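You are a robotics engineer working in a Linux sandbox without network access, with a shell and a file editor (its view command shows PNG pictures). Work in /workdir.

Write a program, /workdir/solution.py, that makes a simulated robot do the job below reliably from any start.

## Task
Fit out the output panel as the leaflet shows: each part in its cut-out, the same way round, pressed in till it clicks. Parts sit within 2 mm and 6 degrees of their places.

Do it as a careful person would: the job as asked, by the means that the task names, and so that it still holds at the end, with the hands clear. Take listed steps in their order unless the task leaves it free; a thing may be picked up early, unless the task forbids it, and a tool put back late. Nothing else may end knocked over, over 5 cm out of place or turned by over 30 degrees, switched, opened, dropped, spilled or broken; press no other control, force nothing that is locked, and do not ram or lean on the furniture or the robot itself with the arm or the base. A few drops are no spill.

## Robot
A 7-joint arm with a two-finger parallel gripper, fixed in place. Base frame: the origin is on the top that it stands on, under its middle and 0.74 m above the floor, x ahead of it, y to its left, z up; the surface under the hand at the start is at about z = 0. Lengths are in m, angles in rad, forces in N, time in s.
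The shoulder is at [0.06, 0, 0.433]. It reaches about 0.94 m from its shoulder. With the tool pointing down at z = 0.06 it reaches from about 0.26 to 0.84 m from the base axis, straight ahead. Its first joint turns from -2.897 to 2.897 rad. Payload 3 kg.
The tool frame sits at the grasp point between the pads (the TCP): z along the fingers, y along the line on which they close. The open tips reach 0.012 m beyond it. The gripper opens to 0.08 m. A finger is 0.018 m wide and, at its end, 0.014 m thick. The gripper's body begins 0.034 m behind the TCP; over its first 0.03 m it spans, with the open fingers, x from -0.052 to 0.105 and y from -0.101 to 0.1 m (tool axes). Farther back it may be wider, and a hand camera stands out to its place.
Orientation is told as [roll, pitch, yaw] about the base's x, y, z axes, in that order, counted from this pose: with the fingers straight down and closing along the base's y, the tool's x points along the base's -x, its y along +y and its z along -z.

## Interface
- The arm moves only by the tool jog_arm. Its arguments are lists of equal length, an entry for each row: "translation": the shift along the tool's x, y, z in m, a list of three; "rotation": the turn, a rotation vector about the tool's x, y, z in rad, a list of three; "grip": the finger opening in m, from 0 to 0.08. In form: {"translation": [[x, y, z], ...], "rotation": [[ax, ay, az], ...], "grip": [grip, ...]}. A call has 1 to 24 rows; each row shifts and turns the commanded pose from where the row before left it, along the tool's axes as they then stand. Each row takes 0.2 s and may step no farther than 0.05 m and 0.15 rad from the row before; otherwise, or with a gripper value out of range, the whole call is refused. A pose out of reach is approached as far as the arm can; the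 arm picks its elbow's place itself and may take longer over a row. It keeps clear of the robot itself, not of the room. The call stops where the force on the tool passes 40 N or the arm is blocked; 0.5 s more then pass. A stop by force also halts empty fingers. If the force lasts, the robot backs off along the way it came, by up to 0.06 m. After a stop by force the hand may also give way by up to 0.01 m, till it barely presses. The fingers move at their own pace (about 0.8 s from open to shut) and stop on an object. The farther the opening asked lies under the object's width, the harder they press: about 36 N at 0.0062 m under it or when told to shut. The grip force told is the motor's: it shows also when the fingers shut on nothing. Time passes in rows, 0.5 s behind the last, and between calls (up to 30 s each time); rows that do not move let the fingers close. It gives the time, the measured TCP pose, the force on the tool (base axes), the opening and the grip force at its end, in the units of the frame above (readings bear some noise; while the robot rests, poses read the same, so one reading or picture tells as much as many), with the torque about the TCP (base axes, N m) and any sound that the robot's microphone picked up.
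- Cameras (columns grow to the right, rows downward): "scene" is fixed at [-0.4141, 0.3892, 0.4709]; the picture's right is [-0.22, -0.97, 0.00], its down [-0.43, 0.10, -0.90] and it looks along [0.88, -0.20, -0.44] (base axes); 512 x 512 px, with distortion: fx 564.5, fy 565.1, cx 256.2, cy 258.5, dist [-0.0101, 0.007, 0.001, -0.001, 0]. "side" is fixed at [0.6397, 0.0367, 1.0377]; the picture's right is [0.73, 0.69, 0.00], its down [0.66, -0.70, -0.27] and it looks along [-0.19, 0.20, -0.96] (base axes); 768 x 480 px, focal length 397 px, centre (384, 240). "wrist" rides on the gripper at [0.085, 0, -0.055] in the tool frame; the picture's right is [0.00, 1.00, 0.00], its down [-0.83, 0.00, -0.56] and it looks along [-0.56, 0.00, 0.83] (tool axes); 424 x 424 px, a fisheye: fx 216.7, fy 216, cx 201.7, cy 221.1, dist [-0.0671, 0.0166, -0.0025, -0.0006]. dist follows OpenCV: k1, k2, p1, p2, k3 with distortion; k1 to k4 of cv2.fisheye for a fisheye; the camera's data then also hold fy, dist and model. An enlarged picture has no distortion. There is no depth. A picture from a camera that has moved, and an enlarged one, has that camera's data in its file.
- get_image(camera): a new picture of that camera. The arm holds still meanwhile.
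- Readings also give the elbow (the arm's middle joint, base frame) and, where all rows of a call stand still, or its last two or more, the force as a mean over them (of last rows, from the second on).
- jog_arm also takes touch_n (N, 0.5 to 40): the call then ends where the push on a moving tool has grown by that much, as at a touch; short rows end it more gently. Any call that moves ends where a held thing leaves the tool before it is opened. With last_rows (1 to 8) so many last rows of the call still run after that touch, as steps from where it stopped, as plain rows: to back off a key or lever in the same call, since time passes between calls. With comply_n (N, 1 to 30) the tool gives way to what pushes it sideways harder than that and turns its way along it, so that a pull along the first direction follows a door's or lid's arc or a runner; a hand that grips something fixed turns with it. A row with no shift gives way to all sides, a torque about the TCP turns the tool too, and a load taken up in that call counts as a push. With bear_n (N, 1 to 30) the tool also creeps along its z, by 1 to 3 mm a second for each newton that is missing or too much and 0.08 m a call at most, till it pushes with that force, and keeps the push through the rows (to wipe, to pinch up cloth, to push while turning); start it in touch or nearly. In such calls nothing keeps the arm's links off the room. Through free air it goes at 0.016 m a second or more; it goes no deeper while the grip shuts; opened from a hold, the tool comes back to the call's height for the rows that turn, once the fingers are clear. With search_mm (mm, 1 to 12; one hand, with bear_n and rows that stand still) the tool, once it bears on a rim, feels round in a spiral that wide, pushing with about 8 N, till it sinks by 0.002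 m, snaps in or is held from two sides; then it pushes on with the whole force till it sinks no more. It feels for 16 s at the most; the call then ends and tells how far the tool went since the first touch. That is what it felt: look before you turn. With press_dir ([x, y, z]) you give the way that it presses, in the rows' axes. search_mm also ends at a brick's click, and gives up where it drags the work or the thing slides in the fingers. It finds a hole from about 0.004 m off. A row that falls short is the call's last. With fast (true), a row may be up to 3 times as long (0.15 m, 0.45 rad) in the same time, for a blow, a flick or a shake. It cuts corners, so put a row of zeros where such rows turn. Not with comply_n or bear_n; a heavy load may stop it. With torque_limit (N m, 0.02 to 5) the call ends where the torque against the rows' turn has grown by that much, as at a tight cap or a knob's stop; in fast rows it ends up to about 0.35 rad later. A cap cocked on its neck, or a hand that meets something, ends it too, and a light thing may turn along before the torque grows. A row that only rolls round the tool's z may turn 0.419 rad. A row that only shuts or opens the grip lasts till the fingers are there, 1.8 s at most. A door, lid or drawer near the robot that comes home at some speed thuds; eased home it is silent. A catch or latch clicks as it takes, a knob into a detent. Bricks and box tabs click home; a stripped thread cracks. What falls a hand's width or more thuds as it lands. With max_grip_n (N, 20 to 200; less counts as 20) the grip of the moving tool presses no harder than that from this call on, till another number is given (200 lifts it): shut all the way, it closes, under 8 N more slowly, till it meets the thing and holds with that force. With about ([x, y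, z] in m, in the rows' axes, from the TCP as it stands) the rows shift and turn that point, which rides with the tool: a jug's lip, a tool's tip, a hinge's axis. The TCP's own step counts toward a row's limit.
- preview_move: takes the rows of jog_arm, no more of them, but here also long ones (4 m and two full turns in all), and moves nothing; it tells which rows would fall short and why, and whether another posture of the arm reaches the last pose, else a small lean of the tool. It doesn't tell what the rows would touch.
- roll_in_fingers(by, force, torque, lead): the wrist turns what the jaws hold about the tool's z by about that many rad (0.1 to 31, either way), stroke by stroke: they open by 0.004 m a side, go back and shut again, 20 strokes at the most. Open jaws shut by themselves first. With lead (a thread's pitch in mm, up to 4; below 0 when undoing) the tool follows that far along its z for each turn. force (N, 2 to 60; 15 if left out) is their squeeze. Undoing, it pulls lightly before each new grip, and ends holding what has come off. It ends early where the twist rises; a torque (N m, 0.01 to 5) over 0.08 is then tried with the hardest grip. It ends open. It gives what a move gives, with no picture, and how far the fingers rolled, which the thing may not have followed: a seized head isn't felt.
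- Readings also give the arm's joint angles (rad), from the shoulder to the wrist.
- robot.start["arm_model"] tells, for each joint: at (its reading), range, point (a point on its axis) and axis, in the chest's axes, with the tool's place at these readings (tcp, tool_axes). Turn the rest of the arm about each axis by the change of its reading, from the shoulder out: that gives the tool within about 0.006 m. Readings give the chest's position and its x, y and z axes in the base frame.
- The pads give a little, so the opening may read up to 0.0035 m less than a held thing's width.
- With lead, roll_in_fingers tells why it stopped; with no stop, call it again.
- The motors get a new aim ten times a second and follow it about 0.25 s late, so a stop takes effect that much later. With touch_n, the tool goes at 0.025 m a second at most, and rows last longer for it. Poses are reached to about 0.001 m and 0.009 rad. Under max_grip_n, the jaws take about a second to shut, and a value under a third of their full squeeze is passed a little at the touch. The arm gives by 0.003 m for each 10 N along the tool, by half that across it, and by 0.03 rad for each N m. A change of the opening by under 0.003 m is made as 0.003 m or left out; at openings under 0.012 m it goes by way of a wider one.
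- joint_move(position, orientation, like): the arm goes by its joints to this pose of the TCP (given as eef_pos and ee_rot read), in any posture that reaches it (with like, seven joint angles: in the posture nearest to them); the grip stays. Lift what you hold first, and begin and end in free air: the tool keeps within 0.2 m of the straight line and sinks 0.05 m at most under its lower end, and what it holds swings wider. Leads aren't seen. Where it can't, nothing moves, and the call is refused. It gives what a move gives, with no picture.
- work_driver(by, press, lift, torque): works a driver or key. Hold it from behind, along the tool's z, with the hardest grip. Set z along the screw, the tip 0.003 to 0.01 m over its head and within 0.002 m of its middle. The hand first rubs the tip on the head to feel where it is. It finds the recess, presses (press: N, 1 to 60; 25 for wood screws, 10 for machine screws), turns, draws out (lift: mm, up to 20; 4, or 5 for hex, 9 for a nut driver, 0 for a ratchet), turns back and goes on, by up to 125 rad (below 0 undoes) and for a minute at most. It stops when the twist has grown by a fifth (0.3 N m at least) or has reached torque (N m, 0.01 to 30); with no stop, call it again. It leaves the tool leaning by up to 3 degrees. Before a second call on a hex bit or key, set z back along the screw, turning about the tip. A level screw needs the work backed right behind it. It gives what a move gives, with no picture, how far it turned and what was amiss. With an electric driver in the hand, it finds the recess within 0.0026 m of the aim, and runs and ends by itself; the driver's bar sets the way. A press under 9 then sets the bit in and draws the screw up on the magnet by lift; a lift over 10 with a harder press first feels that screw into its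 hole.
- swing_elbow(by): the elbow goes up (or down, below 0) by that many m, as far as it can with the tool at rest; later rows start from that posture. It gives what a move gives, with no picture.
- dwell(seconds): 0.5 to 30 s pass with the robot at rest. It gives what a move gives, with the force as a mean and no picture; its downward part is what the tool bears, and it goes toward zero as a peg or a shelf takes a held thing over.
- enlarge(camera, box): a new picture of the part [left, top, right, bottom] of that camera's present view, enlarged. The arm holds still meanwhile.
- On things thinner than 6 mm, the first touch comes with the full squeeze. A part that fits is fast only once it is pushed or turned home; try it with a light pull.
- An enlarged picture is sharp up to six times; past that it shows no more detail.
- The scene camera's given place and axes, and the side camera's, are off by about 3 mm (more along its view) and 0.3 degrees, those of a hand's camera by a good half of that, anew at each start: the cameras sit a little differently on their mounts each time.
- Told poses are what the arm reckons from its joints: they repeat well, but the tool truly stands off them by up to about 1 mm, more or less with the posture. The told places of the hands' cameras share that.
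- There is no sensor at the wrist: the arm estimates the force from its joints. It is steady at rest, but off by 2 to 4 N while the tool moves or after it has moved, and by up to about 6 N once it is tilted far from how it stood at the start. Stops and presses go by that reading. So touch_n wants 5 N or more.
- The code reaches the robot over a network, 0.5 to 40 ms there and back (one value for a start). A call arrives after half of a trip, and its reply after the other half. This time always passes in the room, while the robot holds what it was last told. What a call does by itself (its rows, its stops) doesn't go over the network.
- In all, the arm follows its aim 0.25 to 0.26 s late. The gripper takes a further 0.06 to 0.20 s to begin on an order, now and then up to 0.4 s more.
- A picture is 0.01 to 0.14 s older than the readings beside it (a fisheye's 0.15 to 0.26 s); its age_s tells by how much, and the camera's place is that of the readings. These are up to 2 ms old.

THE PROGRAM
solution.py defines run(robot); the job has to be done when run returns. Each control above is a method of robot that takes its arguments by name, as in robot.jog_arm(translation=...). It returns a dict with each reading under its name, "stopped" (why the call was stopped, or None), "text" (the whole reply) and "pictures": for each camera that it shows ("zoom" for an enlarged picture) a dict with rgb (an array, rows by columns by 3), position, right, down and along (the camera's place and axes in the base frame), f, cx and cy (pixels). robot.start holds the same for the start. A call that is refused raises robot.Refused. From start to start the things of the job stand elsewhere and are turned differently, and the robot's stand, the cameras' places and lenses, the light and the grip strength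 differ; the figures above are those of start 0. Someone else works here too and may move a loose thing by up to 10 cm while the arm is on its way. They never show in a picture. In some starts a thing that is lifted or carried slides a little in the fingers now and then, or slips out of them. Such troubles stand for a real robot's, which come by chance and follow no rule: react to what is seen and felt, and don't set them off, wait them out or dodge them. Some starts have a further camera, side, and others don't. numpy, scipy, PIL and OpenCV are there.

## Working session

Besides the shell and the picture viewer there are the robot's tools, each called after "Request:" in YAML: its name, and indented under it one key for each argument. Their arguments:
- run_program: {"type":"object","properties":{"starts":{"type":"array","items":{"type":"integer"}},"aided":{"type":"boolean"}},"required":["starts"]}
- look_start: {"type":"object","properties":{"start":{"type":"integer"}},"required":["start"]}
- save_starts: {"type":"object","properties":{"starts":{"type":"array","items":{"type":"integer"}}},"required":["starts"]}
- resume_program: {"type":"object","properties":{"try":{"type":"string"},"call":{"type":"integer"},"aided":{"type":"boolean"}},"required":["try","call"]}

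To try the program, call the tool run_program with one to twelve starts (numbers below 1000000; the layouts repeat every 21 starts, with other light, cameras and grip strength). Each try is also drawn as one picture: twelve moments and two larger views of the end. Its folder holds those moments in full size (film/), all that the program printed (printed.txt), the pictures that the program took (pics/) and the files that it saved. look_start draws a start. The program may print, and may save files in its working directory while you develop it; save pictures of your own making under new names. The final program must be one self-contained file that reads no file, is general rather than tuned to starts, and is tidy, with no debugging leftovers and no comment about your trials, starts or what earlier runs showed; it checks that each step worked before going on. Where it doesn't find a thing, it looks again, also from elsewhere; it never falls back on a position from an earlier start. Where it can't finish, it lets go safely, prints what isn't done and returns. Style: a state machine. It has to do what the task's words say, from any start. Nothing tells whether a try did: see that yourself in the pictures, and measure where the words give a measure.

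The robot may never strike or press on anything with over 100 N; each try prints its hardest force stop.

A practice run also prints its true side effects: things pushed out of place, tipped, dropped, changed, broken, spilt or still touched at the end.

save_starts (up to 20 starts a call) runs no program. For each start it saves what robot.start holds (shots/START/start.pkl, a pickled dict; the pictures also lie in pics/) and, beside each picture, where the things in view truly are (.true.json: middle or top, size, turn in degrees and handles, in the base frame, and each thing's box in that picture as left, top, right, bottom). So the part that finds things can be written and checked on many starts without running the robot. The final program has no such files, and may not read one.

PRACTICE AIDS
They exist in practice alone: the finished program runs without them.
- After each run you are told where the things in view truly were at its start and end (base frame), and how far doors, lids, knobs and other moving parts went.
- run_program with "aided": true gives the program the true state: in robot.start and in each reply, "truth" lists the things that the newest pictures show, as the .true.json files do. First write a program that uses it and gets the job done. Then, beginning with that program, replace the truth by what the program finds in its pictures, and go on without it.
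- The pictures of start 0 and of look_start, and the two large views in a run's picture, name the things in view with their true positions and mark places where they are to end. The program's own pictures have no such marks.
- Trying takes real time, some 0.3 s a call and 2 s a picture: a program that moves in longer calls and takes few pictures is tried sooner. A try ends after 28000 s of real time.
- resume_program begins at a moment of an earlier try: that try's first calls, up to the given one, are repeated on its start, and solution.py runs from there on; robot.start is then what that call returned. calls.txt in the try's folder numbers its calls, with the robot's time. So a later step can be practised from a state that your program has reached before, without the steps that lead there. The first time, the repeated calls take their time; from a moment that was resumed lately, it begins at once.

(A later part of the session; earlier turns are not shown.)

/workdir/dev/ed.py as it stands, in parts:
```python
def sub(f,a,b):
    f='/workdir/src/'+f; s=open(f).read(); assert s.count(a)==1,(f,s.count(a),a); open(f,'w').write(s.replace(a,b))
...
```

```bash
cd /workdir && ls && wc -l src/* && cat src/70_planning*
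```

```text
dev
mont.py
old
pics
runs
shots
solution.py
src
start0
v
    18 src/00_head.py
    87 src/10_geometry.py
   216 src/15_shapes.py
   117 src/20_things.py
   119 src/30_kinematics.py
   237 src/40_vision.py
    99 src/50_bench.py
   364 src/55_recognition.py
   231 src/60_arm.py
   385 src/70_planning.py
   461 src/80_job.py
  2334 total
# ---------------------------------------------------------------------------------------------
# Planning how to take a part and where to put it
# ---------------------------------------------------------------------------------------------

FINGER_ROOM, HAND_ROOM, ARM_ROOM = 1.5 * MM, 4 * MM, 8 * MM
LANE = 60 * MM
STEP_COST = 10.0        # what one more pick counts for, against the comfort of a grasp


@dataclass
class Grasps:
    """Tool poses in a part's frame; the pads meet `widths` and must open past `spans`."""
    poses: np.ndarray
    widths: np.ndarray
    spans: np.ndarray
    costs: np.ndarray

    def __getitem__(self, which):
        return Grasps(self.poses[which], self.widths[which], self.spans[which], self.costs[which])


def collect_grasps(kind, spots, angles, depths):
    """Grasps round spots given as (frame with y across the jaws, width, span, cost, highest pad corner)."""
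    angle, depth = grid(angles, depths).T
    around = make_pose(about_y(angle) @ TOOL_DOWN) @ shift(np.outer(depth - FINGERTIP, Z))
    pad = np.array([[x, 0, z] for x in (-9, 9) for z in (-7, 12)]) * MM
    found = []
    for frame, width, span, cost, ceiling in spots:
        poses = frame @ around
        keep = ((carry(poses, pad)[..., 2].max(1) < ceiling)
                & (carry(invert(poses), kind.shape.corners)[..., 2].min(1) > -30 * MM))
        same = np.ones(keep.sum())
        found.append((poses[keep], width * same, span * same, cost + np.maximum(9 - depth[keep] / MM, 0) ** 2 / 14))
    return Grasps(*(np.concatenate(column) for column in zip(*found)))


def sides(kind):
    """For each way across a part: the turn about its axis, the body's and the flange's measures."""
    for degrees in range(0, 360, 15 if kind.round else 90):
        order = -1 if degrees % 180 else 1
        body, flange = (np.resize(size, 2)[::order] * MM for size in (kind.body, kind.flange))
        yield make_pose(about_z(degrees * DEG)), body, flange


@cache
def any_grasps(kind):
    """Grasps across the flange, across the body and from face to foot."""
    band, spots = (kind.neck + kind.face) / 2 * MM, []
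    for spin, body, flange in sides(kind):
        for along in [0] if kind.round else np.linspace(-1, 1, 5) * (flange[0] / 2 - 5 * MM):
            cost = 0.6 * kind.round + 25 * abs(along)
            spots.append((spin @ shift([along, 0, band]), flange[1], flange[1], cost, np.inf))
        for along in [0] if kind.round else np.linspace(-1, 1, 3) * (body[0] / 2 - 6 * MM):
            for height, cost in ((7, 0.3), (11, 0.0), (15, 0.0)):
                spots.append((spin @ shift([along, 0, height * MM]), body[1], flange[1], cost + 25 * abs(along),
                              (kind.neck - 1.5) * MM))
    offsets = [np.linspace(-1, 1, 3) * (3 if kind.round else side / 2 - 6) * MM for side in np.resize(kind.body, 2)]
    for flip, x, y in product((1, -1), *offsets):
        frame = make_pose(turn(flip * np.pi / 2 * X), [x, y, kind.height / 2 * MM])
        cost = (400 if kind.round else 25) * np.hypot(x, y) + 6 * np.isfinite(kind.ledge)
        spots.append((frame, kind.height * MM, kind.height * MM, cost, np.inf))
    return collect_grasps(kind, spots, np.arange(0, 360, 5) * DEG, np.array([3, 5, 8, 11]) * MM)


@cache
def top_grasps(kind):
    """Grasps across the middle of the flange from above, for fitting."""
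    band = (kind.neck + kind.face) / 2 * MM
    spots = [(spin @ shift(band * Z), flange[1], flange[1], 0.0, np.inf) for spin, _, flange in sides(kind)]
    return collect_grasps(kind, spots, np.array([0, -8, 8, -16, 16]) * DEG, np.array([9, 6]) * MM)


def hand_room(tools, spans, gap, obstacles):
    """By how much the opening fingers and the hand keep more than their least room from obstacles."""
    room = clearance(finger_boxes(spans, gap).at(tools), obstacles, 8 * MM) - FINGER_ROOM
    rest = room > 0
    room[rest] = np.minimum(room[rest], (clearance(HAND_BOXES.at(tools[rest]), obstacles) - HAND_ROOM) / 2)
    return room


@dataclass
class Station:
    """A tool pose at the work, the straight lane to it, and the posture at the lane's mouth."""
    tool: np.ndarray
    mouth: np.ndarray
    joints: np.ndarray
    opening: float
    cost: float


def stations(tools, spans, obstacles, gaps, lanes=3, limit=None, costs=0.0):
    """Where the hand has room and the arm reaches: the index of each such tool pose and its station."""
    spans, costs = np.broadcast_to(spans, len(tools)), costs + np.zeros(len(tools))
    best, openings, mouths = np.full(len(tools), np.inf), spans.copy(), tools.copy()
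    across, ahead = tools[:, :3, 1], tools[:, :3, 2]
    rising = unit(Z - across * across[:, 2:])
    level = np.cross(across, rising)
    ways = [rising, -ahead, unit(0.15 * rising - level * np.sign(np.sum(level * ahead, 1))[:, None])]
    index = np.flatnonzero(np.isfinite(costs))
    for gap in sorted(gaps):
        room = hand_room(tools[index], spans[index], gap, obstacles)
        index, room = index[room > 0], room[room > 0]
        cost = 1.5 * np.maximum(1 - room / (3 * MM), 0) + max(6 - gap / MM, 0) ** 2 / 10
        better = cost <= best[index]
        best[index[better]], openings[index[better]] = cost[better], spans[index[better]] + 2 * gap
    index = np.flatnonzero(np.isfinite(best))
    joints, effort = best_postures(tools[index])
    best[index] += costs[index] + 0.5 * effort
    keep = np.isfinite(effort) & (clearance(arm_boxes(joints), obstacles) > ARM_ROOM)
    order = np.argsort(best[index[keep]])[:limit]
    index, joints = index[keep][order], joints[keep][order]
    found = []
    for number, way in enumerate(ways[:lanes]):
        clear = np.ones(len(index), bool)
        for distance in (8 * MM, 20 * MM, 38 * MM, LANE):
            mouths[index] = shift(distance * way[index]) @ tools[index]
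            clear &= hand_room(mouths[index], openings[index], 0, obstacles) > 0
        entry = best_postures(mouths[index], joints)[0]
        clear &= (length(entry - joints) < 0.9) & (room_to_move(entry, HAND_BOXES, obstacles) > ARM_ROOM)
        found += [(i, Station(tools[i], mouths[i].copy(), q, openings[i], best[i] + 0.3 * number))
                  for i, q in zip(index[clear], entry[clear])]
        index, joints = index[~clear], joints[~clear]
    return sorted(found, key=lambda item: item[1].cost)


@dataclass
class Placing:
    """Where a held part is to be let go: in a slot or, if there is none, at a better place."""
    station: Station
    goal: np.ndarray
    slot: Slot = None


@dataclass
class Move:
    """How a part is taken and where it goes; `grasp` holds just one."""
    grasp: Grasps
    pick: Station
    placing: Placing

    @property
    def cost(self):
        return self.pick.cost + self.placing.station.cost


def plan_seating(part, grasp, slot, bench):
    """The best way to set a part that is held by this grasp into its cut-out, or None."""
    kind = part.kind
    yaws = np.arange(24) * 15 * DEG if kind.round else np.arange(kind.turns if kind.cue is None else 1) * np.pi
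    seats = bench.pallet @ slot.seat @ make_pose(about_z(yaws))
    short_of_seat = np.arange(7, kind.neck - 7, 1.5) * MM
    goals = raised(seats[:, None], short_of_seat).reshape(-1, 4, 4)
    tools = goals @ grasp.poses[0]
    costs = (np.tile(80 * short_of_seat, len(seats)) + 0.2 * angle_between(goals[:, :3, 0], part.pose[:3, 0])
             + bench.staleness(tools))
    options = stations(tools, grasp.spans, bench.obstacles(without=[part]), [3.5 * MM], 1, costs=costs)
    return next((Placing(station, goals[i], slot) for i, station in options), None)


def plan_fitting(part, slot, bench):
    """The best way to take an upright part from above and set it into its cut-out, or None."""
    grasps = top_grasps(part.kind)
    tools = part.pose @ grasps.poses
    picks = stations(tools, grasps.spans, bench.obstacles(without=[part]), (6 * MM, 3.5 * MM, 2 * MM), 1,
                     costs=grasps.costs + 6 * angle_between(tools[:, :3, 2], -Z) + bench.staleness(tools))
    moves = [Move(grasps[[i]], pick, plan_seating(part, grasps[[i]], slot, bench)) for i, pick in picks[:8]]
    return min((move for move in moves if move.placing), key=lambda move: move.cost, default=None)


def room_overhead(points, height, part, bench):
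    """How much room there is over these points, from a height in mm up to that of the hand's body."""
    return clearance(Boxes.of(((-1, 1), (-1, 1), (height, 161))).at(shift(points)), bench.obstacles([part]), 0.11)


def room_beside(points, part, bench):
    """The gap between a part at these points and the nearest other one."""
    return np.min([length(points - other.centre) - other.kind.shape.radius for other in bench.parts([part])]
                  + [np.ones(len(points))], 0) - part.kind.shape.radius


def resting_spots(part, bench):
    """Level places for a part, how cramped or out of the way each is, and which lie in the open."""
    points = grid(np.arange(-240, 341, 30), [-265, -235, -200, -165, -140, -104, -75, -20, 25, 75]) * MM
    disc = sphere_points(300)[:, :2]
    foot = np.hypot(*np.resize(part.kind.body, 2)) / (2.8 if part.kind.round else 2)
    heights = ground_height(points[:, None] + disc * (foot + 4) * MM)
    points = np.c_[points, heights[:, 0]][(np.ptp(heights, axis=1) == 0) & (heights[:, 0] < 30 * MM)]
    spots = carry(bench.pallet, points)
    overhead, beside = room_overhead(spots, 160, part, bench), room_beside(spots, part, bench)
    walled = ground_height(points[:, None, :2] + disc * 40 * MM).max(1) > points[:, 2] + 10 * MM
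    in_the_open = (ground_height(points[:, None, :2] + disc * 105 * MM).max(1) == 0) & (beside > 50 * MM)
    costs = (20 * (0.11 - overhead) + 30 * np.maximum(0.06 - beside, 0) + 0.7 * walled + length(points[:, :2])
             + 12 * np.maximum(np.abs(length((spots - SHOULDER)[:, :2]) - 0.5) - 0.07, 0))
    order = np.argsort(costs)
    order = order[beside[order] > 20 * MM]
    raised_up = points[order, 2] > 0
    best = np.r_[order[in_the_open[order]][:5], order[raised_up][:9], order[~in_the_open[order] & ~raised_up][:4]]
    return spots[best], costs[best], in_the_open[best]


def ways_up(part, grasps):
    """Ways to put a held part down: the grasp's index, the direction that is up in the part's frame,
    and a cost for the picks that it then still needs."""
    index = np.arange(len(grasps.poses))
    across = grasps.poses[:, :3, 1]
    lateral = index[np.abs(across[:, 2]) < 0.6]
    lean_costs = ((4, 1.2), (8, 4 if part.kind.round else 2), (90, STEP_COST))
    leans = [(0, 0)] + [(sign * lean, cost) for sign in (1, -1) for lean, cost in lean_costs]
    if not part.kind.round:
        leans += [(15, 5), (-15, 5)]
    picks_left = 1.2 + (part.tilt > 60 * DEG) + (part.tilt > 110 * DEG)
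    ways = [(lateral, turn(across[lateral] * lean * DEG) @ Z, cost) for lean, cost in leans
            if cost < STEP_COST or part.tilt > 110 * DEG]
    ways.append((index, np.tile(part.pose[2, :3], (len(index), 1)), STEP_COST * picks_left))
    return (np.concatenate([way[0] for way in ways]), np.vstack([way[1] for way in ways]),
            np.concatenate([np.full(len(way[0]), way[2]) for way in ways]))


def standing(kind, ups):
    """Poses of a part with its lowest corner at height 0 and its middle over the origin."""
    axis = unit(np.cross(ups, Z) + 1e-9 * X)
    poses = make_pose(turn(axis * angle_between(ups, Z)[:, None])) @ shift(-kind.shape.middle)
    return raised(poses, -carry(poses, kind.shape.corners)[..., 2].min(1))


def plan_placing(part, grasps, costs, bench):
    """Which of the grasps to use, and where to put the part down with it (None if there is no way)."""
    obstacles = bench.obstacles(without=[part])
    spots, spot_costs, in_the_open = resting_spots(part, bench)
    yaws = np.arange(0, 360, 22.5) * DEG
    grounds = make_pose(about_z(yaws), spots[:, None]).reshape(-1, 4, 4)
    index, ups, total = ways_up(part, grasps)
    poses = standing(part.kind, ups)
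    floor = Boxes.of(((-900, 900), (-900, 900), (-200, 0)))
    fingers = finger_boxes(grasps.spans[index], 4 * MM).at(poses @ grasps.poses[index])
    drop = np.maximum(FINGER_ROOM + 0.5 * MM - clearance(fingers, floor), 0)
    poses = raised(poses, drop)
    tools = poses @ grasps.poses[index]
    low = clearance(HAND_BOXES.at(tools), floor)
    total = (total + costs[index] + 200 * np.maximum(2 * HAND_ROOM - low, 0) + 1000 * drop
             + angle_between(tools[:, :3, 2], -Z) ** 2)
    possible = (low > -16 * MM) & (drop < np.where(ups[:, 2] > 0.9, 0.5 * MM, 8 * MM))
    found, failed = [], []
    for k in np.flatnonzero(possible)[np.argsort(total[possible])]:
        if len(found) == 3 or len(failed) == 40 or any(total[k] > placing.station.cost for _, placing in found):
            break
        if any(length(tools[k, 2] - other) < 0.003 for other in failed):
            continue
        place_costs = total[k] + np.repeat(spot_costs + 5 * ~in_the_open * (ups[k, 2] < 0.9), len(yaws))
        place_costs += 1.5 * np.maximum((grounds @ poses[k])[:, :3, 2] @ unit((spots[0] - SHOULDER) * (1 - Z)), 0)
        place_costs += bench.staleness(grounds @ tools[k])
        options = stations(grounds @ tools[k], grasps.spans[index[k]], obstacles, [4 * MM], 1, 20, place_costs)
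        found += [(index[k], Placing(station, grounds[j] @ poses[k])) for j, station in options[:1]]
        failed += [] if options else [tools[k, 2]]
    return min(found, key=lambda item: item[1].station.cost, default=(0, None))


def plan_transfer(part, bench, slack=0.0):
    """The best way to stand a part up or, failing that, to get it nearer to that; or None.

    Where the hand cannot come square to the part it comes twisted, and the jaws turn the part.
    With `slack` the fingers may come that much nearer to things than usual.
    """
    grasps, obstacles = any_grasps(part.kind), bench.obstacles(without=[part]).grown(-slack)
    tools = part.pose @ grasps.poses
    downward = (tools[:, 2, 2] < -0.3) & (np.abs(tools[:, 2, 1]) < 0.8)
    grasps, tools, moves = grasps[downward], tools[downward], []
    spots = carry(tools, 5 * MM * Z)
    levelling = unit(np.cross(Z, tools[:, :3, 1])) * np.clip(tools[:, 2, 1:2], -7 * DEG, 7 * DEG)
    for degrees, levelled in [(0, 0)] + [(degrees, 1) for degrees in (0, 15, -15, 30, -30, 45, -45)]:
        penalty = 0.35 * abs(degrees) + levelled
        if any(move.cost < penalty + 5 for move in moves):
            break
        twisted = nudge(tools, np.c_[0 * levelling, levelled * levelling], spots)
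        twisted = nudge(twisted, np.r_[0, 0, 0, 0, 0, degrees * DEG], spots)
        spans = 2 * np.abs(carry(invert(twisted) @ part.pose, part.kind.shape.corners)[..., 1]).max(1)
        fits = np.flatnonzero(spans < FULL_OPENING - 12 * MM)
        costs = grasps.costs[fits] + penalty + bench.staleness(twisted[fits])
        picks = stations(twisted[fits], spans[fits], obstacles, (6 * MM, 3.5 * MM, 2 * MM), costs=costs)
        if not picks:
            continue
        chosen = grasps[fits[[i for i, _ in picks]]]
        i, placing = plan_placing(part, chosen, np.array([pick.cost for _, pick in picks]), bench)
        if placing:
            placing.station.cost -= picks[i][1].cost
            moves.append(Move(chosen[[i]], picks[i][1], placing))
    return min(moves, key=lambda move: move.cost, default=None)


def plan_move(part, slot, bench):
    """The next move for a part: into the slot if it is ready for that, else a step towards it."""
    ready = part.kind is slot.kind and part.tilt < 5 * DEG and part.facing_known
    return (ready and plan_fitting(part, slot, bench) or plan_transfer(part, bench)
            or plan_transfer(part, bench, 1.2 * MM) or plan_transfer(part, bench, 2.2 * MM))


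def hardship(centres, part, bench):
    """How far off, overhung or hemmed in a part would lie with its middle at these points."""
    on_pallet = carry(invert(bench.pallet), centres)
    around = ground_height(on_pallet[:, None, :2] + sphere_points(300)[:, :2] * (part.kind.shape.radius + 25 * MM))
    walled = np.mean(around > ground_height(on_pallet)[:, None], 1)
    return (30 * np.maximum(length(centres - SHOULDER) - 0.85, 0) - 20 * room_overhead(centres, 60, part, bench)
            + 4 * walled + 30 * np.maximum(0.04 - room_beside(centres, part, bench), 0))


def useful_pulls(part, bench):
    """Shifts along the ground that are free for a part and leave it better off, and by how much."""
    obstacles, lifted = bench.obstacles(without=[part]), raised(part.pose, 6 * MM)
    least_room = min(clearance(part.kind.boxes.at(lifted[None]), obstacles)[0], 2 * MM) - 0.2 * MM
    angle, distance = grid(np.arange(0, 360, 15) * DEG, [0.015, 0.03, 0.05]).T
    pulls = distance[:, None] * (about_z(angle) @ X)
    for share in (0.2, 0.4, 0.7, 1):
        pulls = pulls[clearance(part.kind.boxes.at(shift(share * pulls) @ lifted), obstacles) > least_room]
    gains = hardship(part.centre[None], part, bench) - hardship(part.centre + pulls, part, bench)
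    return pulls[gains > 0], gains[gains > 0]


def can_pull(station, pulls, obstacles):
    """Which of the pulls the hand can make from a station, and then leave along the station's lane."""
    clear = np.ones(len(pulls), bool)
    for moved in (shift(pulls / 2) @ station.tool, shift(pulls) @ station.tool, shift(pulls) @ station.mouth):
        joints, effort = best_postures(moved, station.joints)
        clear &= ((hand_room(moved, np.full(len(moved), station.opening), 0, obstacles) > 0)
                  & np.isfinite(effort) & (clearance(arm_boxes(joints), obstacles) > ARM_ROOM))
    return clear


def pinching_stances(part):
    """Yields sets of tool poses, with spans and costs, in which the jaws get hold of some end of a part."""
    azimuth, tilt, out = grid(np.arange(0, 360, 6) * DEG, np.arange(-66, 67, 6) * DEG, np.arange(0, 25, 4) * MM).T
    stances = make_pose(about_z(azimuth)) @ make_pose(about_y(tilt) @ TOOL_DOWN, np.outer(out * np.sign(tilt), X))
    surface = carry(part.pose, np.vstack([skin_of(part.kind, 400).points.T, part.kind.shape.corners]))
    for height in np.arange(-4, 15, 6) * MM:
        tools = shift(part.centre + height * Z) @ stances
        x, y, z = np.moveaxis(carry(invert(tools), surface), -1, 0)
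        at_pads, round_pads = (np.array([np.where(within, side * y, -1).max(1) for side in (1, -1)])
                               for within in ((abs(x) < 6 * MM) & (z < 10 * MM), (abs(x) < 11 * MM) & (z < 15 * MM)))
        middle, taper = (at_pads[0] - at_pads[1]) / 2, (round_pads - at_pads).max(0)
        spans = 2 * np.abs(y - middle[:, None]).max(1)
        firm = (at_pads.sum(0) > 8 * MM) & (taper < 3.5 * MM) & (spans < FULL_OPENING - 6 * MM) & (z.min(1) > -30 * MM)
        costs = 3 * np.abs(tilt) + 100 * out + 700 * taper
        yield tools[firm] @ shift(np.outer(middle[firm], Y)), spans[firm], costs[firm]


def bearing_stances(part):
    """Yields sets of tool poses, with spans and costs, in which the fingertips bear on top of a part.

    They bear on level places over its body, so that it does not tip, and never on a control.
    They stand a little apart, so that a round part does not roll out from under them.
    """
    kind, back, spots = part.kind, invert(part.pose), []
    if np.isfinite(kind.ledge) and part.tilt < 60 * DEG:
        return
    azimuth, tilt, aside = grid(np.arange(0, 360, 5) * DEG, np.arange(-44, 45, 4) * DEG, [0, -14 * MM, 14 * MM]).T
    edge = np.c_[-6.5 * MM * np.sign(tilt), aside, np.full(len(tilt), FINGERTIP)]
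    stances = make_pose(about_z(azimuth) @ about_y(tilt) @ TOOL_DOWN) @ shift(-edge)
    across = [np.linspace(-1, 1, 3) * (1 if kind.round else side / 2 - 3) for side in np.resize(kind.body, 2)]
    above = carry(part.pose, grid(*across, np.linspace(5, kind.neck - 2, 3)) * MM) + 0.1 * Z
    depth, _, normal = kind.shape.cast(carry(back, above), np.tile(-back[:3, 2], (len(above), 1)))
    for spot in (above - np.outer(np.minimum(depth, 1), Z))[normal @ back[:3, 2] > 0.96]:
        if all(length(spot - other) > 5 * MM for other in spots):
            spots.append(spot)
            off_centre = length((spot - part.centre)[:2])
            yield shift(spot) @ stances, 7 * MM, 8 + 3 * np.abs(tilt) + 4 * (aside != 0) + 40 * off_centre


@dataclass
class Drag:
    """A pull along the ground from a station, with the part in the jaws or under the fingertips."""
    station: Station
    pull: np.ndarray
    pinched: bool


def plan_drag(part, bench):
    """The best way to draw a part that cannot be picked up to a better place, or None."""
    obstacles, (pulls, gains) = bench.obstacles(without=[part]).grown(-1.2 * MM), useful_pulls(part, bench)
    options = []
    for pinched, stances, gap in (True, pinching_stances(part), 2.5 * MM), (False, bearing_stances(part), 0.0):
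        for tools, spans, costs in stances if len(pulls) else ():
            for _, station in stations(tools, spans, obstacles, [gap], 2, 300, costs + bench.staleness(tools))[:60]:
                clear = can_pull(station, pulls, obstacles)
                options += [(station.cost - 3 * gain, Drag(station, pull, pinched))
                            for gain, pull in zip(gains[clear], pulls[clear])]
    return min(options, key=lambda option: option[0])[1] if options else None
```

```bash
cd /workdir && cat src/80_job*; cat dev/p4.py; cat dev/ed.py
```

```text
# ---------------------------------------------------------------------------------------------
# The job
# ---------------------------------------------------------------------------------------------

GRIP_FORCE, DRAG_FORCE, INSERT_FORCE, PRESS_FORCE = 30.0, 5.0, 10.0, 30.0
CATCH_HEIGHT = 12.5 * MM    # a part that stands less proud than this is held by its catches
HOVER = 2.5 * MM            # of a part's foot over the panel, while it is lined up
PICKS_PER_PART, PRESSES_PER_PART = 14, 5
REGIONS = [(-250, 0), (270, 0), (10, -130), (10, 130), (-300, -250), (300, -250), (-480, 0), (480, 0)]


class Stuck(Exception):
    """The job cannot go on."""


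def likely_holds(hold, grasp):
    """A part's poses in the tool's frame once the jaws have centred it and turned it square, or not quite."""
    pad = carry(hold @ grasp, 5 * MM * Z)
    across = hold[:3, :3] @ grasp[:3, 1]
    squaring = unit(np.cross(across, Y)) * angle_between(across, Y)
    return [nudge(hold, np.r_[-pad[1] * Y, share * squaring], pad) for share in (1, 0.75, 0.5, 0.25, 0)]


class Job:
    """A state machine: each state is a method that does one step, checks it and returns the next."""

    def __init__(self, robot):
        self.arm = Arm(robot)
        self.rng = np.random.default_rng(0)
        self.bench = None
        self.hints, self.regions, self.sweeps = [], list(REGIONS), 0
        self.awkward = []                       # where the parts lie that the hand could not get at
        self.part = self.move = None
        self.hold, self.other_holds = None, []  # the held part's pose in the tool's frame
        self.pallet = None                      # as it shows from over the cut-out in hand
        self.proud = 0.0                        # by how much a pressed part stands over its seat
        self.picks = self.presses = self.snaps = 0

    def run(self):
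        state = self.rise
        while state:
            try:
                state = state()
            except Exception as reason:         # whatever stops the job, the hand lets go safely
                print(f'Cannot go on: {reason}')
                state = None if state == self.let_go else self.let_go
        self.report()

    @property
    def slot(self):
        """The next cut-out in the leaflet's order."""
        return next((slot for slot in SLOTS if self.bench is None or slot not in self.bench.fitted), None)

    # --- Finding the way about -------------------------------------------------------------------

    def rise(self):
        """Lifts the hand for a wide view and brings the arm away from the post on its stand."""
        arm = self.arm
        arm.grip = 0.0
        arm.line(raised(arm.pose, max(0.02, 0.38 - arm.pose[2, 3])), 0.04)
        for _ in range(8):
            if clearance(arm_boxes(arm.joints[None]), POST_BOX, 0.08)[0] > 0.07:
                break
            arm.line(nudge(arm.aim, np.r_[0, 0, 0, 0, 0, -0.15 * np.sign(arm.joints[0])], SHOULDER), 0.04)
        return self.locate_pallet

    def locate_pallet(self):
        arm = self.arm
        for heading in (None, 0.0, 0.8, -0.8):
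            if heading is not None:
                arm.travel(np.array([heading, -0.2, 0, 2.2, 0, 1.15, 0]), STAND_BOXES)
            view = arm.overview()
            pallet, score = find_pallet(view)
            pallet, support = fit_edges([view], FIXTURE, pallet, (10, 7, 5, 4), free=(1, 1, 0, 0, 0, 1))
            if score > 0.3 and support > 0.45:
                self.bench = Bench(pallet)
                return self.locate_leaflet
        raise Stuck('the panel is nowhere to be seen')

    def locate_leaflet(self):
        """Finds the board that the leaflet stands on, so as to keep clear of it."""
        bench, views = self.bench, []
        for slants in ((20, 20), (35, 5)):
            views += self.arm.look_round(bench, [bench.point(x, 200, 80) for x in (-130, 130)], 0.2, 0.48, slants)
            leaflet, support = find_leaflet(views, bench.pallet)
            if support > 0.35:
                bench.leaflet = leaflet
                break
        return self.measure_panel

    def measure_panel(self):
        bench, views = self.bench, []
        for enough, slants in ((0.7, (35, 5, 48, 20)), (0.3, (20, 35, 20, 35))):
            views += self.arm.look_round(bench, bench.panel_halves, 0.065, 0.22, slants)
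            pallet, mount, share = calibrate(views, bench.pallet)
            if share > enough:
                bench.pallet, self.arm.mount = pallet, mount
                bench.white = panel_colour(views, bench)
                return self.choose
        raise Stuck('the cut-outs of the panel cannot be made out')

    # --- Finding the parts -----------------------------------------------------------------------

    def choose(self):
        """Decides which part to deal with next."""
        bench, slot = self.bench, self.slot
        if slot is None:
            return self.final_check
        options = [part for part in bench.loose if part.kind is slot.kind]
        if not options or any(map(bench.missing, KINDS)) and (self.hints or self.regions):
            return self.search
        self.part = min(options, key=lambda part: part.tilt)
        return self.inspect

    def search(self):
        """Looks for missing parts: closely where something was noticed, else over the next region."""
        bench = self.bench
        if self.hints:
            self.look_closely(self.hints.pop(0))
        elif self.regions:
            x, y = self.regions.pop(0)
            tiles = [bench.point(x + i, y + j, 15) for i in (-90, 90) for j in (-100, 100)]
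            slants = (35, 5, 48) if self.sweeps else (20, 20, 35)
            views = self.arm.look_round(bench, tiles, 0.12, 0.38, slants)
            self.hints = interpret(views, bench, bench.point(x, y, 0), (200, 220), self.rng)[1][:6]
        elif self.sweeps < 2:
            self.regions, self.sweeps = list(REGIONS), self.sweeps + 1
        else:
            raise Stuck(f'no {self.slot.kind.name} can be found')
        return self.choose

    def look_closely(self, point, slants=(35, 35, 35)):
        views = self.arm.look_round(self.bench, [point], 0.05, 0.19, slants)
        return interpret(views, self.bench, point, (45, 45), self.rng)[0]

    def inspect(self):
        """Measures just how the chosen part lies."""
        kind, point = self.part.kind, self.part.centre
        for slants in ((35, 35, 35), (5, 20, 48, 48)):
            found = [part for part in self.look_closely(point, slants) if part.kind is kind]
            if found:
                self.part = min(found, key=lambda part: length(part.centre - point))
                if self.part.facing_known or self.part.tilt > 5 * DEG:
                    return self.plan
        return self.plan if found else self.lose(point)

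    def lose(self, point):
        """Forgets a part that is no longer where it was, and has it looked for round a point."""
        if self.part in self.bench.loose:
            self.bench.loose.remove(self.part)
        self.arm.load = self.hold = None
        self.count_pick()
        self.hints, self.sweeps = [], 0
        self.regions = [carry(invert(self.bench.pallet), point)[:2] / MM, *REGIONS]
        return self.choose

    def count_pick(self):
        self.picks += 1
        if self.picks > PICKS_PER_PART:
            raise Stuck(f'too many tries at the {self.slot.kind.name}')

    # --- Taking a part ---------------------------------------------------------------------------

    def plan(self):
        """Plans to fit the part or to stand it up; if it is hemmed in, turns to a neighbour first."""
        bench, part, slot = self.bench, self.part, self.slot
        self.count_pick()
        self.move = plan_move(part, slot, bench)
        if self.move:
            return self.reach
        self.awkward.append(part.centre)
        others = [other for other in bench.loose if length(other.centre - self.awkward[0]) < 0.12
                  and all(length(other.centre - point) > 8 * MM for point in self.awkward)]
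        self.part = min(others or bench.loose, key=lambda other: length(other.centre - self.awkward[0]))
        return self.inspect if others else self.drag

    def drag(self):
        """Draws a part that cannot be picked up along the ground to a better place."""
        arm, bench, part = self.arm, self.bench, self.part
        way, planned, self.awkward = plan_drag(part, bench), part.centre, []
        if way is None and not bench.tried:
            raise Stuck(f'the hand cannot get at the {part.kind.name}')
        if way is None:
            bench.tried = []
            return self.plan
        station, lane = way.station, (way.station.mouth - way.station.tool)[:3, 3]
        arm.set_grip(station.opening)
        bench.tried.append(station.tool)
        if not arm.travel(station.joints, bench.obstacles()) or not self.still_there([self.glance()]):
            return self.inspect
        tool = shift(part.centre - planned) @ station.tool
        if arm.line(tool if way.pinched else shift(0.08 * lane) @ tool, 5 * MM, touch_n=10):
            if way.pinched:
                arm.set_grip(0, max_grip_n=GRIP_FORCE)
            else:
                arm.push_down(tool[2, 3] - 5 * MM, DRAG_FORCE)
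            arm.line(shift(way.pull) @ arm.aim, 3 * MM, touch_n=15)
            arm.set_grip(station.opening)
            part.pose = shift(way.pull / 2) @ part.pose
        arm.line(shift(lane) @ arm.pose, 5 * MM)
        return self.inspect

    def glance(self):
        """A picture of the part from where the hand is."""
        self.arm.settle()
        return self.arm.close_up(self.part.centre, self.part.kind.shape.radius + 12 * MM)

    def still_there(self, views):
        """Checks the part against the newest view, and corrects its place from all of them."""
        bench, part = self.bench, self.part
        shape, screens, reaches = part.kind.shape, bench.scenery(without=[part]), (2.5, 1.5, 1, 0.7)
        area, shown = skin_of(part.kind, 400).agreement(part.pose, [Evidence(views[-1], bench, without=[part])])
        pose, support = fit_edges(views[-1:], shape, part.pose, reaches, screens, (1, 1, 0, 0, 0, 0))
        if shown > 80 and support + max(area / shown, -0.1) < 0.5:
            return False
        if len(views) > 1:
            pose, support = fit_edges(views, shape, part.pose, reaches, screens, (1, 1, 1, 0, 0, 0))
        if support > 0.35 and pose_gap(pose, part.pose)[0] < 4 * MM:
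            part.pose = pose
        return True

    def reach(self):
        """Brings the open jaws round the part."""
        arm, part, pick = self.arm, self.part, self.move.pick
        planned = part.centre
        arm.set_grip(pick.opening)
        self.bench.tried.append(pick.tool)
        if not arm.travel(pick.joints, self.bench.obstacles()):
            return self.inspect
        views = [self.glance()]
        if not self.still_there(views):
            return self.inspect
        tool = shift(part.centre - planned) @ pick.tool
        arm.line(shift(0.75 * (pick.mouth - pick.tool)[:3, 3]) @ tool)
        arm.line(tool, 5 * MM, touch_n=10)
        if pose_gap(arm.pose, tool)[0] < 3 * MM and self.still_there([*views, self.glance()]):
            return self.grip
        return self.withdraw

    def withdraw(self):
        """Takes the open hand back from the part."""
        self.arm.set_grip(self.move.pick.opening)
        self.arm.line(self.move.pick.mouth)
        return self.inspect

    def grip(self):
        """Closes the jaws and lifts the part."""
        arm, part, grasp = self.arm, self.part, self.move.grasp
        holds = likely_holds(invert(arm.pose) @ part.pose, grasp.poses[0])
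        arm.set_grip(0, max_grip_n=GRIP_FORCE)
        if not -3.5 * MM < arm.opening - grasp.widths[0] < 2 * MM:
            return self.withdraw
        self.hold, self.other_holds, self.awkward = holds[0], holds[1:], []
        if not arm.line(self.move.pick.mouth, 5 * MM, touch_n=15) and self.holding:
            arm.line(raised(arm.pose, LANE / 2), 5 * MM)
        return self.carry_over

    # --- Carrying it -----------------------------------------------------------------------------

    @property
    def holding(self):
        return self.arm.opening > 6 * MM

    def measure_hold(self):
        """Sees how the part sits in the jaws; tells how far it has slid and turned."""
        arm, part, before = self.arm, self.part, self.hold
        part.pose = arm.pose @ self.hold
        view = self.glance()
        part.pose = arm.pose @ self.hold
        pose, support = find_in_hand(view, part, arm.pose @ np.array([self.hold, *self.other_holds]), self.bench)
        self.other_holds = []
        if support > 0.35:
            part.pose = pose
        self.hold = invert(arm.pose) @ part.pose
        arm.load = part.kind.boxes.at(self.hold)
        return pose_gap(before, self.hold)

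    def carry_over(self):
        """Takes the part to the mouth of the lane that leads to its goal."""
        arm, bench, part, move = self.arm, self.bench, self.part, self.move
        failures = 0
        for _ in range(6):
            if not self.holding:
                return self.lose(arm.pose[:3, 3])
            self.measure_hold()
            slid, turned = pose_gap(invert(self.hold), move.grasp.poses[0])
            if failures > 1 or slid > 1.5 * MM or turned > 4 * DEG:
                move.grasp.poses[0] = invert(self.hold)
                slot = move.placing.slot if failures < 2 else None
                move.placing = (slot and plan_seating(part, move.grasp, slot, bench)
                                or plan_placing(part, move.grasp, np.zeros(1), bench)[1] or move.placing)
            station = move.placing.station
            away, askew = pose_gap(arm.pose, station.mouth)
            if away < 8 * MM and askew < 5 * DEG:
                return self.line_up if move.placing.slot else self.set_down
            if not arm.travel(station.joints, bench.obstacles(without=[part])) and self.holding:
                bench.tried.append(station.tool)
                failures += 1
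        self.put_down_here()
        return self.lose(arm.pose[:3, 3])

    def set_down(self):
        """Lowers the part till it touches, and lets it go."""
        arm, placing = self.arm, self.move.placing
        tool = placing.goal @ invert(self.hold)
        if arm.line(raised(tool, 4 * MM), 5 * MM, touch_n=10):
            arm.line(raised(tool, -3 * MM), 0.7 * MM, touch_n=5)
        if not self.holding:
            return self.lose(arm.pose[:3, 3])
        self.part.pose = arm.pose @ self.hold
        self.release(placing.station.opening)
        arm.line(placing.station.mouth)
        return self.inspect if self.part.kind is self.slot.kind else self.choose

    def release(self, opening):
        self.arm.set_grip(opening)
        self.arm.load = self.hold = None

    def put_down_here(self):
        """Lowers what the hand holds till it touches, and lifts the empty hand."""
        arm = self.arm
        if self.hold is not None and self.holding:
            arm.line(raised(arm.pose, -arm.pose[2, 3]), 2 * MM, touch_n=6)
            self.release(arm.opening + 10 * MM)
        arm.line(raised(arm.pose, LANE), 5 * MM, touch_n=10)

    # --- Fitting it ------------------------------------------------------------------------------

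    @property
    def seat(self):
        """The pose that the part is to have in its cut-out."""
        placing = self.move.placing
        facing = make_pose(self.bench.pallet[:3, :3].T @ placing.goal[:3, :3])
        return self.pallet @ placing.slot.seat @ facing

    def sight_panel(self, heights, reaches):
        """Corrects the panel's place by a picture that shows it along with the held part."""
        bench, slot = self.bench, self.move.placing.slot
        view = self.arm.close_up(bench.point(slot.x, slot.y, PANEL_TOP), 0.06)
        screens = [(part.kind.shape, part.pose) for part in bench.parts()]
        pallet, support = max((fit_edges([view], PANEL_EDGES, raised(self.pallet, height * MM), reaches, screens,
                                         (1, 1, 1, 0, 0, 1)) for height in heights), key=lambda fit: fit[1])
        if support > 0.65:
            self.pallet = pallet

    def line_up(self):
        """Holds the part just over its cut-out."""
        arm = self.arm
        self.pallet, self.snaps = self.bench.pallet, arm.snaps
        self.sight_panel((0, -2.5, 2.5), (2.5, 1.8, 1.2, 0.7, 0.5))
        for _ in range(3):
            arm.line(raised(self.seat, self.part.kind.neck * MM + HOVER) @ invert(self.hold), 5 * MM, touch_n=10)
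            if not self.holding:
                return self.lose(arm.pose[:3, 3])
            slid, turned = self.measure_hold()
            if slid > 3 * MM or turned > 6 * DEG:
                break
            self.sight_panel((0,), (1.5, 1, 0.7, 0.5))
            if length((self.part.pose - self.seat)[:2, 3]) < 2 * MM:
                return self.insert
        return self.back_off

    def back_off(self):
        """Lifts the part off the panel again, for a new start."""
        self.count_pick()
        self.arm.line(raised(self.arm.pose, 40 * MM))
        return self.carry_over

    def insert(self):
        """Lowers the part into the cut-out, feeling for it if need be; lets go only once it is well inside."""
        arm, placing = self.arm, self.move.placing
        seated = self.seat @ invert(self.hold)
        on_rim = raised(seated, self.part.kind.neck * MM)
        goal = raised(seated, (placing.goal - self.bench.pallet @ placing.slot.seat)[2, 3])
        deep_enough = max(goal[2, 3] + 1.5 * MM, seated[2, 3] + CATCH_HEIGHT)
        arm.line(raised(on_rim, HOVER + 1 * MM))
        arm.push_down(goal[2, 3], INSERT_FORCE)
        arm.ease_off()
        if self.holding and arm.pose[2, 3] > deep_enough:
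            arm.feel_for_hole()
        if not self.holding:
            return self.lose(arm.pose[:3, 3])
        if arm.pose[2, 3] > deep_enough or length((arm.pose - goal)[:2, 3]) > 6 * MM:
            return self.back_off
        self.proud, self.presses = arm.pose[2, 3] - seated[2, 3], 0
        self.release(placing.station.opening)
        arm.line(raised(arm.aim, 22 * MM))
        return self.press

    def press(self):
        """Pushes the part home with the fingertips, sparing any control on it."""
        arm, kind, axes = self.arm, self.part.kind, self.move.placing.station.tool[:3, :3]
        top = carry(self.seat, (kind.face if np.isfinite(kind.ledge) else kind.height) * MM * Z)
        tip = np.array([-5 * MM * np.sign(axes[2, 0]) * (abs(axes[2, 0]) > 4 * DEG), 0, FINGERTIP])
        tool = make_pose(axes, top - axes @ tip)
        arm.set_grip(self.move.grasp.widths[0] - 2 * kind.ledge * MM)
        arm.line(raised(tool, max(arm.pose[2, 3] - tool[2, 3], 20 * MM)))
        arm.line(raised(tool, max(self.proud, 0) + 4 * MM), 3 * MM, touch_n=8)
        if arm.pose[2, 3] - tool[2, 3] < kind.neck * MM:
            arm.push_down(tool[2, 3] - 4 * MM, PRESS_FORCE, wobble=min(self.presses, 2) * 0.6 * MM)
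        self.proud, self.presses = arm.pose[2, 3] - tool[2, 3], self.presses + 1
        arm.line(raised(arm.aim, tool[2, 3] - arm.aim[2, 3] + 45 * MM))
        return self.verify

    def sits_right(self, slot, views):
        """Whether the views show a part in this slot, the right way round and not standing proud."""
        kind, seat = slot.kind, self.bench.pallet @ slot.seat
        screens, merits = [(SHEET_SCREEN, self.bench.pallet)], []
        for guess in raised(seat, np.array([0, 4, 8, 12]) * MM):
            pose, support = fit_edges(views, kind.shape, guess, (1.5, 1, 0.7), screens, (1, 1, 0, 0, 0, not kind.round))
            merits.append(support - 0.1 * pose_gap(pose, guess)[0] / MM)
        shown = Part(kind, seat)
        settle_facing(shown, views, screens)
        return merits[0] > max(0.25, max(merits) - 0.15) and pose_gap(shown.pose, seat)[1] < 45 * DEG

    def verify(self):
        """Checks by sound, depth and sight that the part is home.

        The fewer the signs, the more presses it gets before they count.  A part that sticks in
        its catches is never pulled out, as the panel would come with it.
        """
        bench, part, slot = self.bench, self.part, self.move.placing.slot
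        part.pose = bench.pallet @ slot.seat
        clicked, flush = self.arm.snaps > self.snaps, -2.5 * MM < self.proud < 3.5 * MM
        in_place = self.sits_right(slot, [self.glance()])
        signs = np.count_nonzero([clicked, flush, in_place])
        if (clicked or signs == 2) and signs + self.presses > 3:
            bench.loose.remove(part)
            bench.fitted[slot] = part
            self.picks, bench.tried = 0, []
            print(f'Fitted: {slot.kind.name}' + ('' if clicked else ' (no click was heard)'))
            return self.choose
        caught = clicked or -2.5 * MM < self.proud < CATCH_HEIGHT
        if self.presses < (PRESSES_PER_PART if caught else 2):
            return self.press
        if caught:
            raise Stuck(f'the {slot.kind.name} does not go home')
        part.pose = raised(part.pose, max(self.proud, 0))
        return self.inspect

    # --- Ending ----------------------------------------------------------------------------------

    def final_check(self):
        bench = self.bench
        views = self.arm.look_round(bench, bench.panel_halves, 0.065, 0.25, (35, 20))
        for slot in SLOTS:
            if not self.sits_right(slot, views):
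                del bench.fitted[slot]
        return None

    def let_go(self):
        self.put_down_here()
        return None

    def report(self):
        left = [slot.kind.name for slot in SLOTS if self.bench is None or slot not in self.bench.fitted]
        print(f'Not fitted: {", ".join(left)}' if left else 'All parts are fitted.')


def run(robot):
    Job(robot).run()
from lib import *
R=pickle.load(open('poses.pkl','rb'))
def settle(kind,goal):
    up=goal[2,:3]
    if up[2]>0.9: return make_pose(about_z(np.arctan2(goal[1,0],goal[0,0])),goal[:3,3]*[1,1,0]+Z*carry(goal,kind.shape.corners)[:,2].min())
    return goal
for s in eval(sys.argv[1]):
    D=data(s); b=Bench(D['pallet']); b.leaflet=D['leaflet']; b.loose=[Part(BYNAME[t['name']],p,True) for (t,V),p in zip(D['parts'],R[s])]
    b.loose.sort(key=lambda p:KINDS.index(p.kind)); out=[]; t0=time.time()
    for part,slot in zip(list(b.loose),SLOTS):
        txt=f'{part.kind.name.split()[-1][:3]}{part.tilt/DEG:.0f}:'
        for step in range(4):
            m=plan_move(part,slot,b)
            if m and m.placing.slot: txt+=f'F{m.cost:.0f}'; break
            if not m: txt+='NONE!!!!'; break
            m.goal=m.placing.goal; m.place=m.placing.station; G=invert(m.goal)@m.place.tool; tw=pose_gap(part.pose@G,m.pick.tool)[1]/DEG
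            txt+=('ax' if abs(G[2,1])>.5 else '')+(f'tw{tw:.0f}' if tw>1 else '')+f'>{angle_between(m.goal[:3,2],Z)/DEG:.0f}'+('^' if carry(m.goal,part.kind.shape.corners)[:,2].min()>.008 else '')+f'({m.pick.cost:.0f},{m.place.cost%10:.0f}) '
            part.pose=settle(part.kind,m.goal)
        out.append(txt); b.loose.remove(part); b.fitted[slot]=Part(slot.kind,b.pallet@slot.seat)
    print(s,' | '.join(out),round(time.time()-t0),flush=True)
def sub(f,a,b):
    f='/workdir/src/'+f; s=open(f).read(); assert s.count(a)==1,(f,s.count(a),a); open(f,'w').write(s.replace(a,b))
def between(f,a,b,new):
    f='/workdir/src/'+f; s=open(f).read(); assert s.count(a)==1,(f,s.count(a),a); i=s.index(a); j=s.index(b,i+len(a)) if b else len(s); open(f,'w').write(s[:i]+new+s[j:])
```

```bash
cd /workdir/dev && export OMP_NUM_THREADS=1 OPENBLAS_NUM_THREADS=1 && python - <<'E'
from ed import *
sub('70_planning.py',"cost = 0.6 * kind.round + 25 * abs(along)\n","cost = 0.6 * kind.round + 25 * abs(along) + 5000 * along ** 2\n")
E
(timeout 560 python p4.py "list(R)[::2]" > /tmp/p4a.txt 2>&1 &  timeout 560 python p4.py "list(R)[1::2]" > /tmp/p4b.txt 2>&1; wait); cat /tmp/p4a.txt /tmp/p4b.txt
```

```text
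1 out31:>0(0,1) F2 | out0:F4 | met1:F2 | mod83:>0(1,1) F2 | swi0:F3 | lam86:ax>86(6,4) >0(4,1) F2 | bre55:>0(3,1) F2 4
3 out25:>0(0,1) F2 | out0:F4 | met34:>0(0,1) F2 | mod180:>90(4,2) >0(1,3) F2 | swi85:>0(1,1) F2 | lam48:>0(4,1) F2 | bre83:>0(3,2) F2 6
6 out0:F2 | out0:F4 | met1:F2 | mod83:tw30>0(13,2) F2 | swi84:tw15>4(8,3) F2 | lam85:ax>85(4,4) tw6>0^(6,2) F2 | bre85:ax>85(9,3) >0(5,1) F2 10
8 out0:F2 | out82:>0(0,1) F2 | met27:tw7>0(1,1) F2 | mod84:>0(4,1) F2 | swi133:>90^(1,1) >4(2,3) F2 | lam85:tw5>4^(4,8) F2 | bre83:tw6>0(4,1) F2 6
10 out0:F2 | out0:>0(0,1) F2 | met31:>0(0,1) F2 | mod83:>0(3,2) F2 | swi84:ax>84(6,3) >0(1,1) F2 | lam85:ax>85(5,3) tw4>0(5,2) F2 | bre84:tw15>0(9,2) F2 8
12 out1:F2 | out24:tw7>0(7,1) F2 | met1:F2 | mod94:ax>94(2,3) tw7>4(4,3) F2 | swi170:>90(3,1) >0(2,2) F2 | lam51:>0(4,1) F2 | bre85:ax>85(9,3) tw5>0^(4,2) F2 10
14 out82:tw15>0(7,1) F2 | out0:F3 | met1:F2 | mod89:>0(1,1) F2 | swi0:F4 | lam85:ax>85(5,4) tw6>0^(6,2) F2 | bre84:>0(2,1) F2 5
16 out0:F2 | out0:F4 | met1:F2 | mod180:>90(2,3) >4(1,3) F2 | swi0:F2 | lam86:>4^(4,7) F2 | bre85:tw17>4^(10,9) F2 7
18 out0:F3 | out0:F5 | met38:>0(0,1) F2 | mod180:>180(2,3) >90(1,2) >0(1,1) F2 | swi0:F2 | lam86:axtw30>86(19,3) >0(5,1) F2 | bre85:axtw5>85(13,3) >0(4,2) F2 12
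20 out0:F2 | out0:>0(0,1) F2 | met1:F2 | mod81:>0(2,2) F2 | swi85:>0(1,2) F2 | lam86:tw7>8^(4,1) F2 | bre54:>0(3,1) F2 4
2 out0:F3 | out0:F3 | met1:F2 | mod180:>90(4,2) >0(1,1) F2 | swi170:tw17>90^(11,1) >0(1,2) F2 | lam85:>85(5,3) >0(5,1) F2 | bre84:tw30>4^(14,6) F2 12
4 out0:F2 | out0:F2 | met82:>82(0,3) >0(1,1) F2 | mod83:>0(4,1) F2 | swi0:F2 | lam86:ax>86(6,4) tw7>0^(4,4) F2 | bre83:>4^(3,8) F2 6
7 out26:>0(0,1) F2 | out0:F2 | met1:F2 | mod47:>0(0,1) F2 | swi84:axtw16>84(13,4) >0(1,1) F2 | lam85:tw45>0^(21,4) F2 | bre85:tw45>0(21,1) F2 8
9 out0:F2 | out0:F2 | met1:F2 | mod83:>8(3,5) F2 | swi85:ax>85(6,3) >0(1,2) F2 | lam85:tw15>4^(13,4) F2 | bre82:axtw7>82(12,3) >0(4,2) F2 7
11 out3:F2 | out1:>0(0,1) F2 | met1:F2 | mod83:tw15>0(10,1) F2 | swi85:>0(2,1) F2 | lam80:tw5>0(4,2) F2 | bre85:ax>85(12,4) >0^(3,2) F2 6
13 out0:F3 | out0:>0(0,1) F2 | met1:F2 | mod48:>0(0,1) F2 | swi72:tw46>0(17,1) F2 | lam52:>0(3,1) F2 | bre84:>0(3,2) F2 4
15 out0:F2 | out82:tw15>8(7,4) F2 | met0:F2 | mod180:>90(4,2) >0(2,1) F2 | swi85:>0(2,2) F2 | lam86:>4^(4,7) F2 | bre85:ax>85(9,3) tw5>0^(4,2) F2 10
17 out0:F2 | out0:F2 | met83:>0(1,2) F2 | mod180:tw15>90(10,2) >0(2,1) F2 | swi39:>0(0,1) F2 | lam87:tw3>0^(6,2) F2 | bre129:>90(2,1) >0^(3,2) F2 9
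19 out0:F4 | out0:>0(0,1) F2 | met82:>82(0,3) >0(1,1) F2 | mod81:>0(1,2) F2 | swi1:F3 | lam85:axtw16>85(9,4) >0(5,2) F2 | bre85:ax>85(9,3) >0^(3,1) F2 9
21 out39:>0(0,1) F2 | out82:>4(0,3) F2 | met83:>15(0,8) F2 | mod89:>0(1,1) F2 | swi0:F2 | lam85:tw31>0^(16,2) F2 | bre54:>0(2,2) F2 5
```

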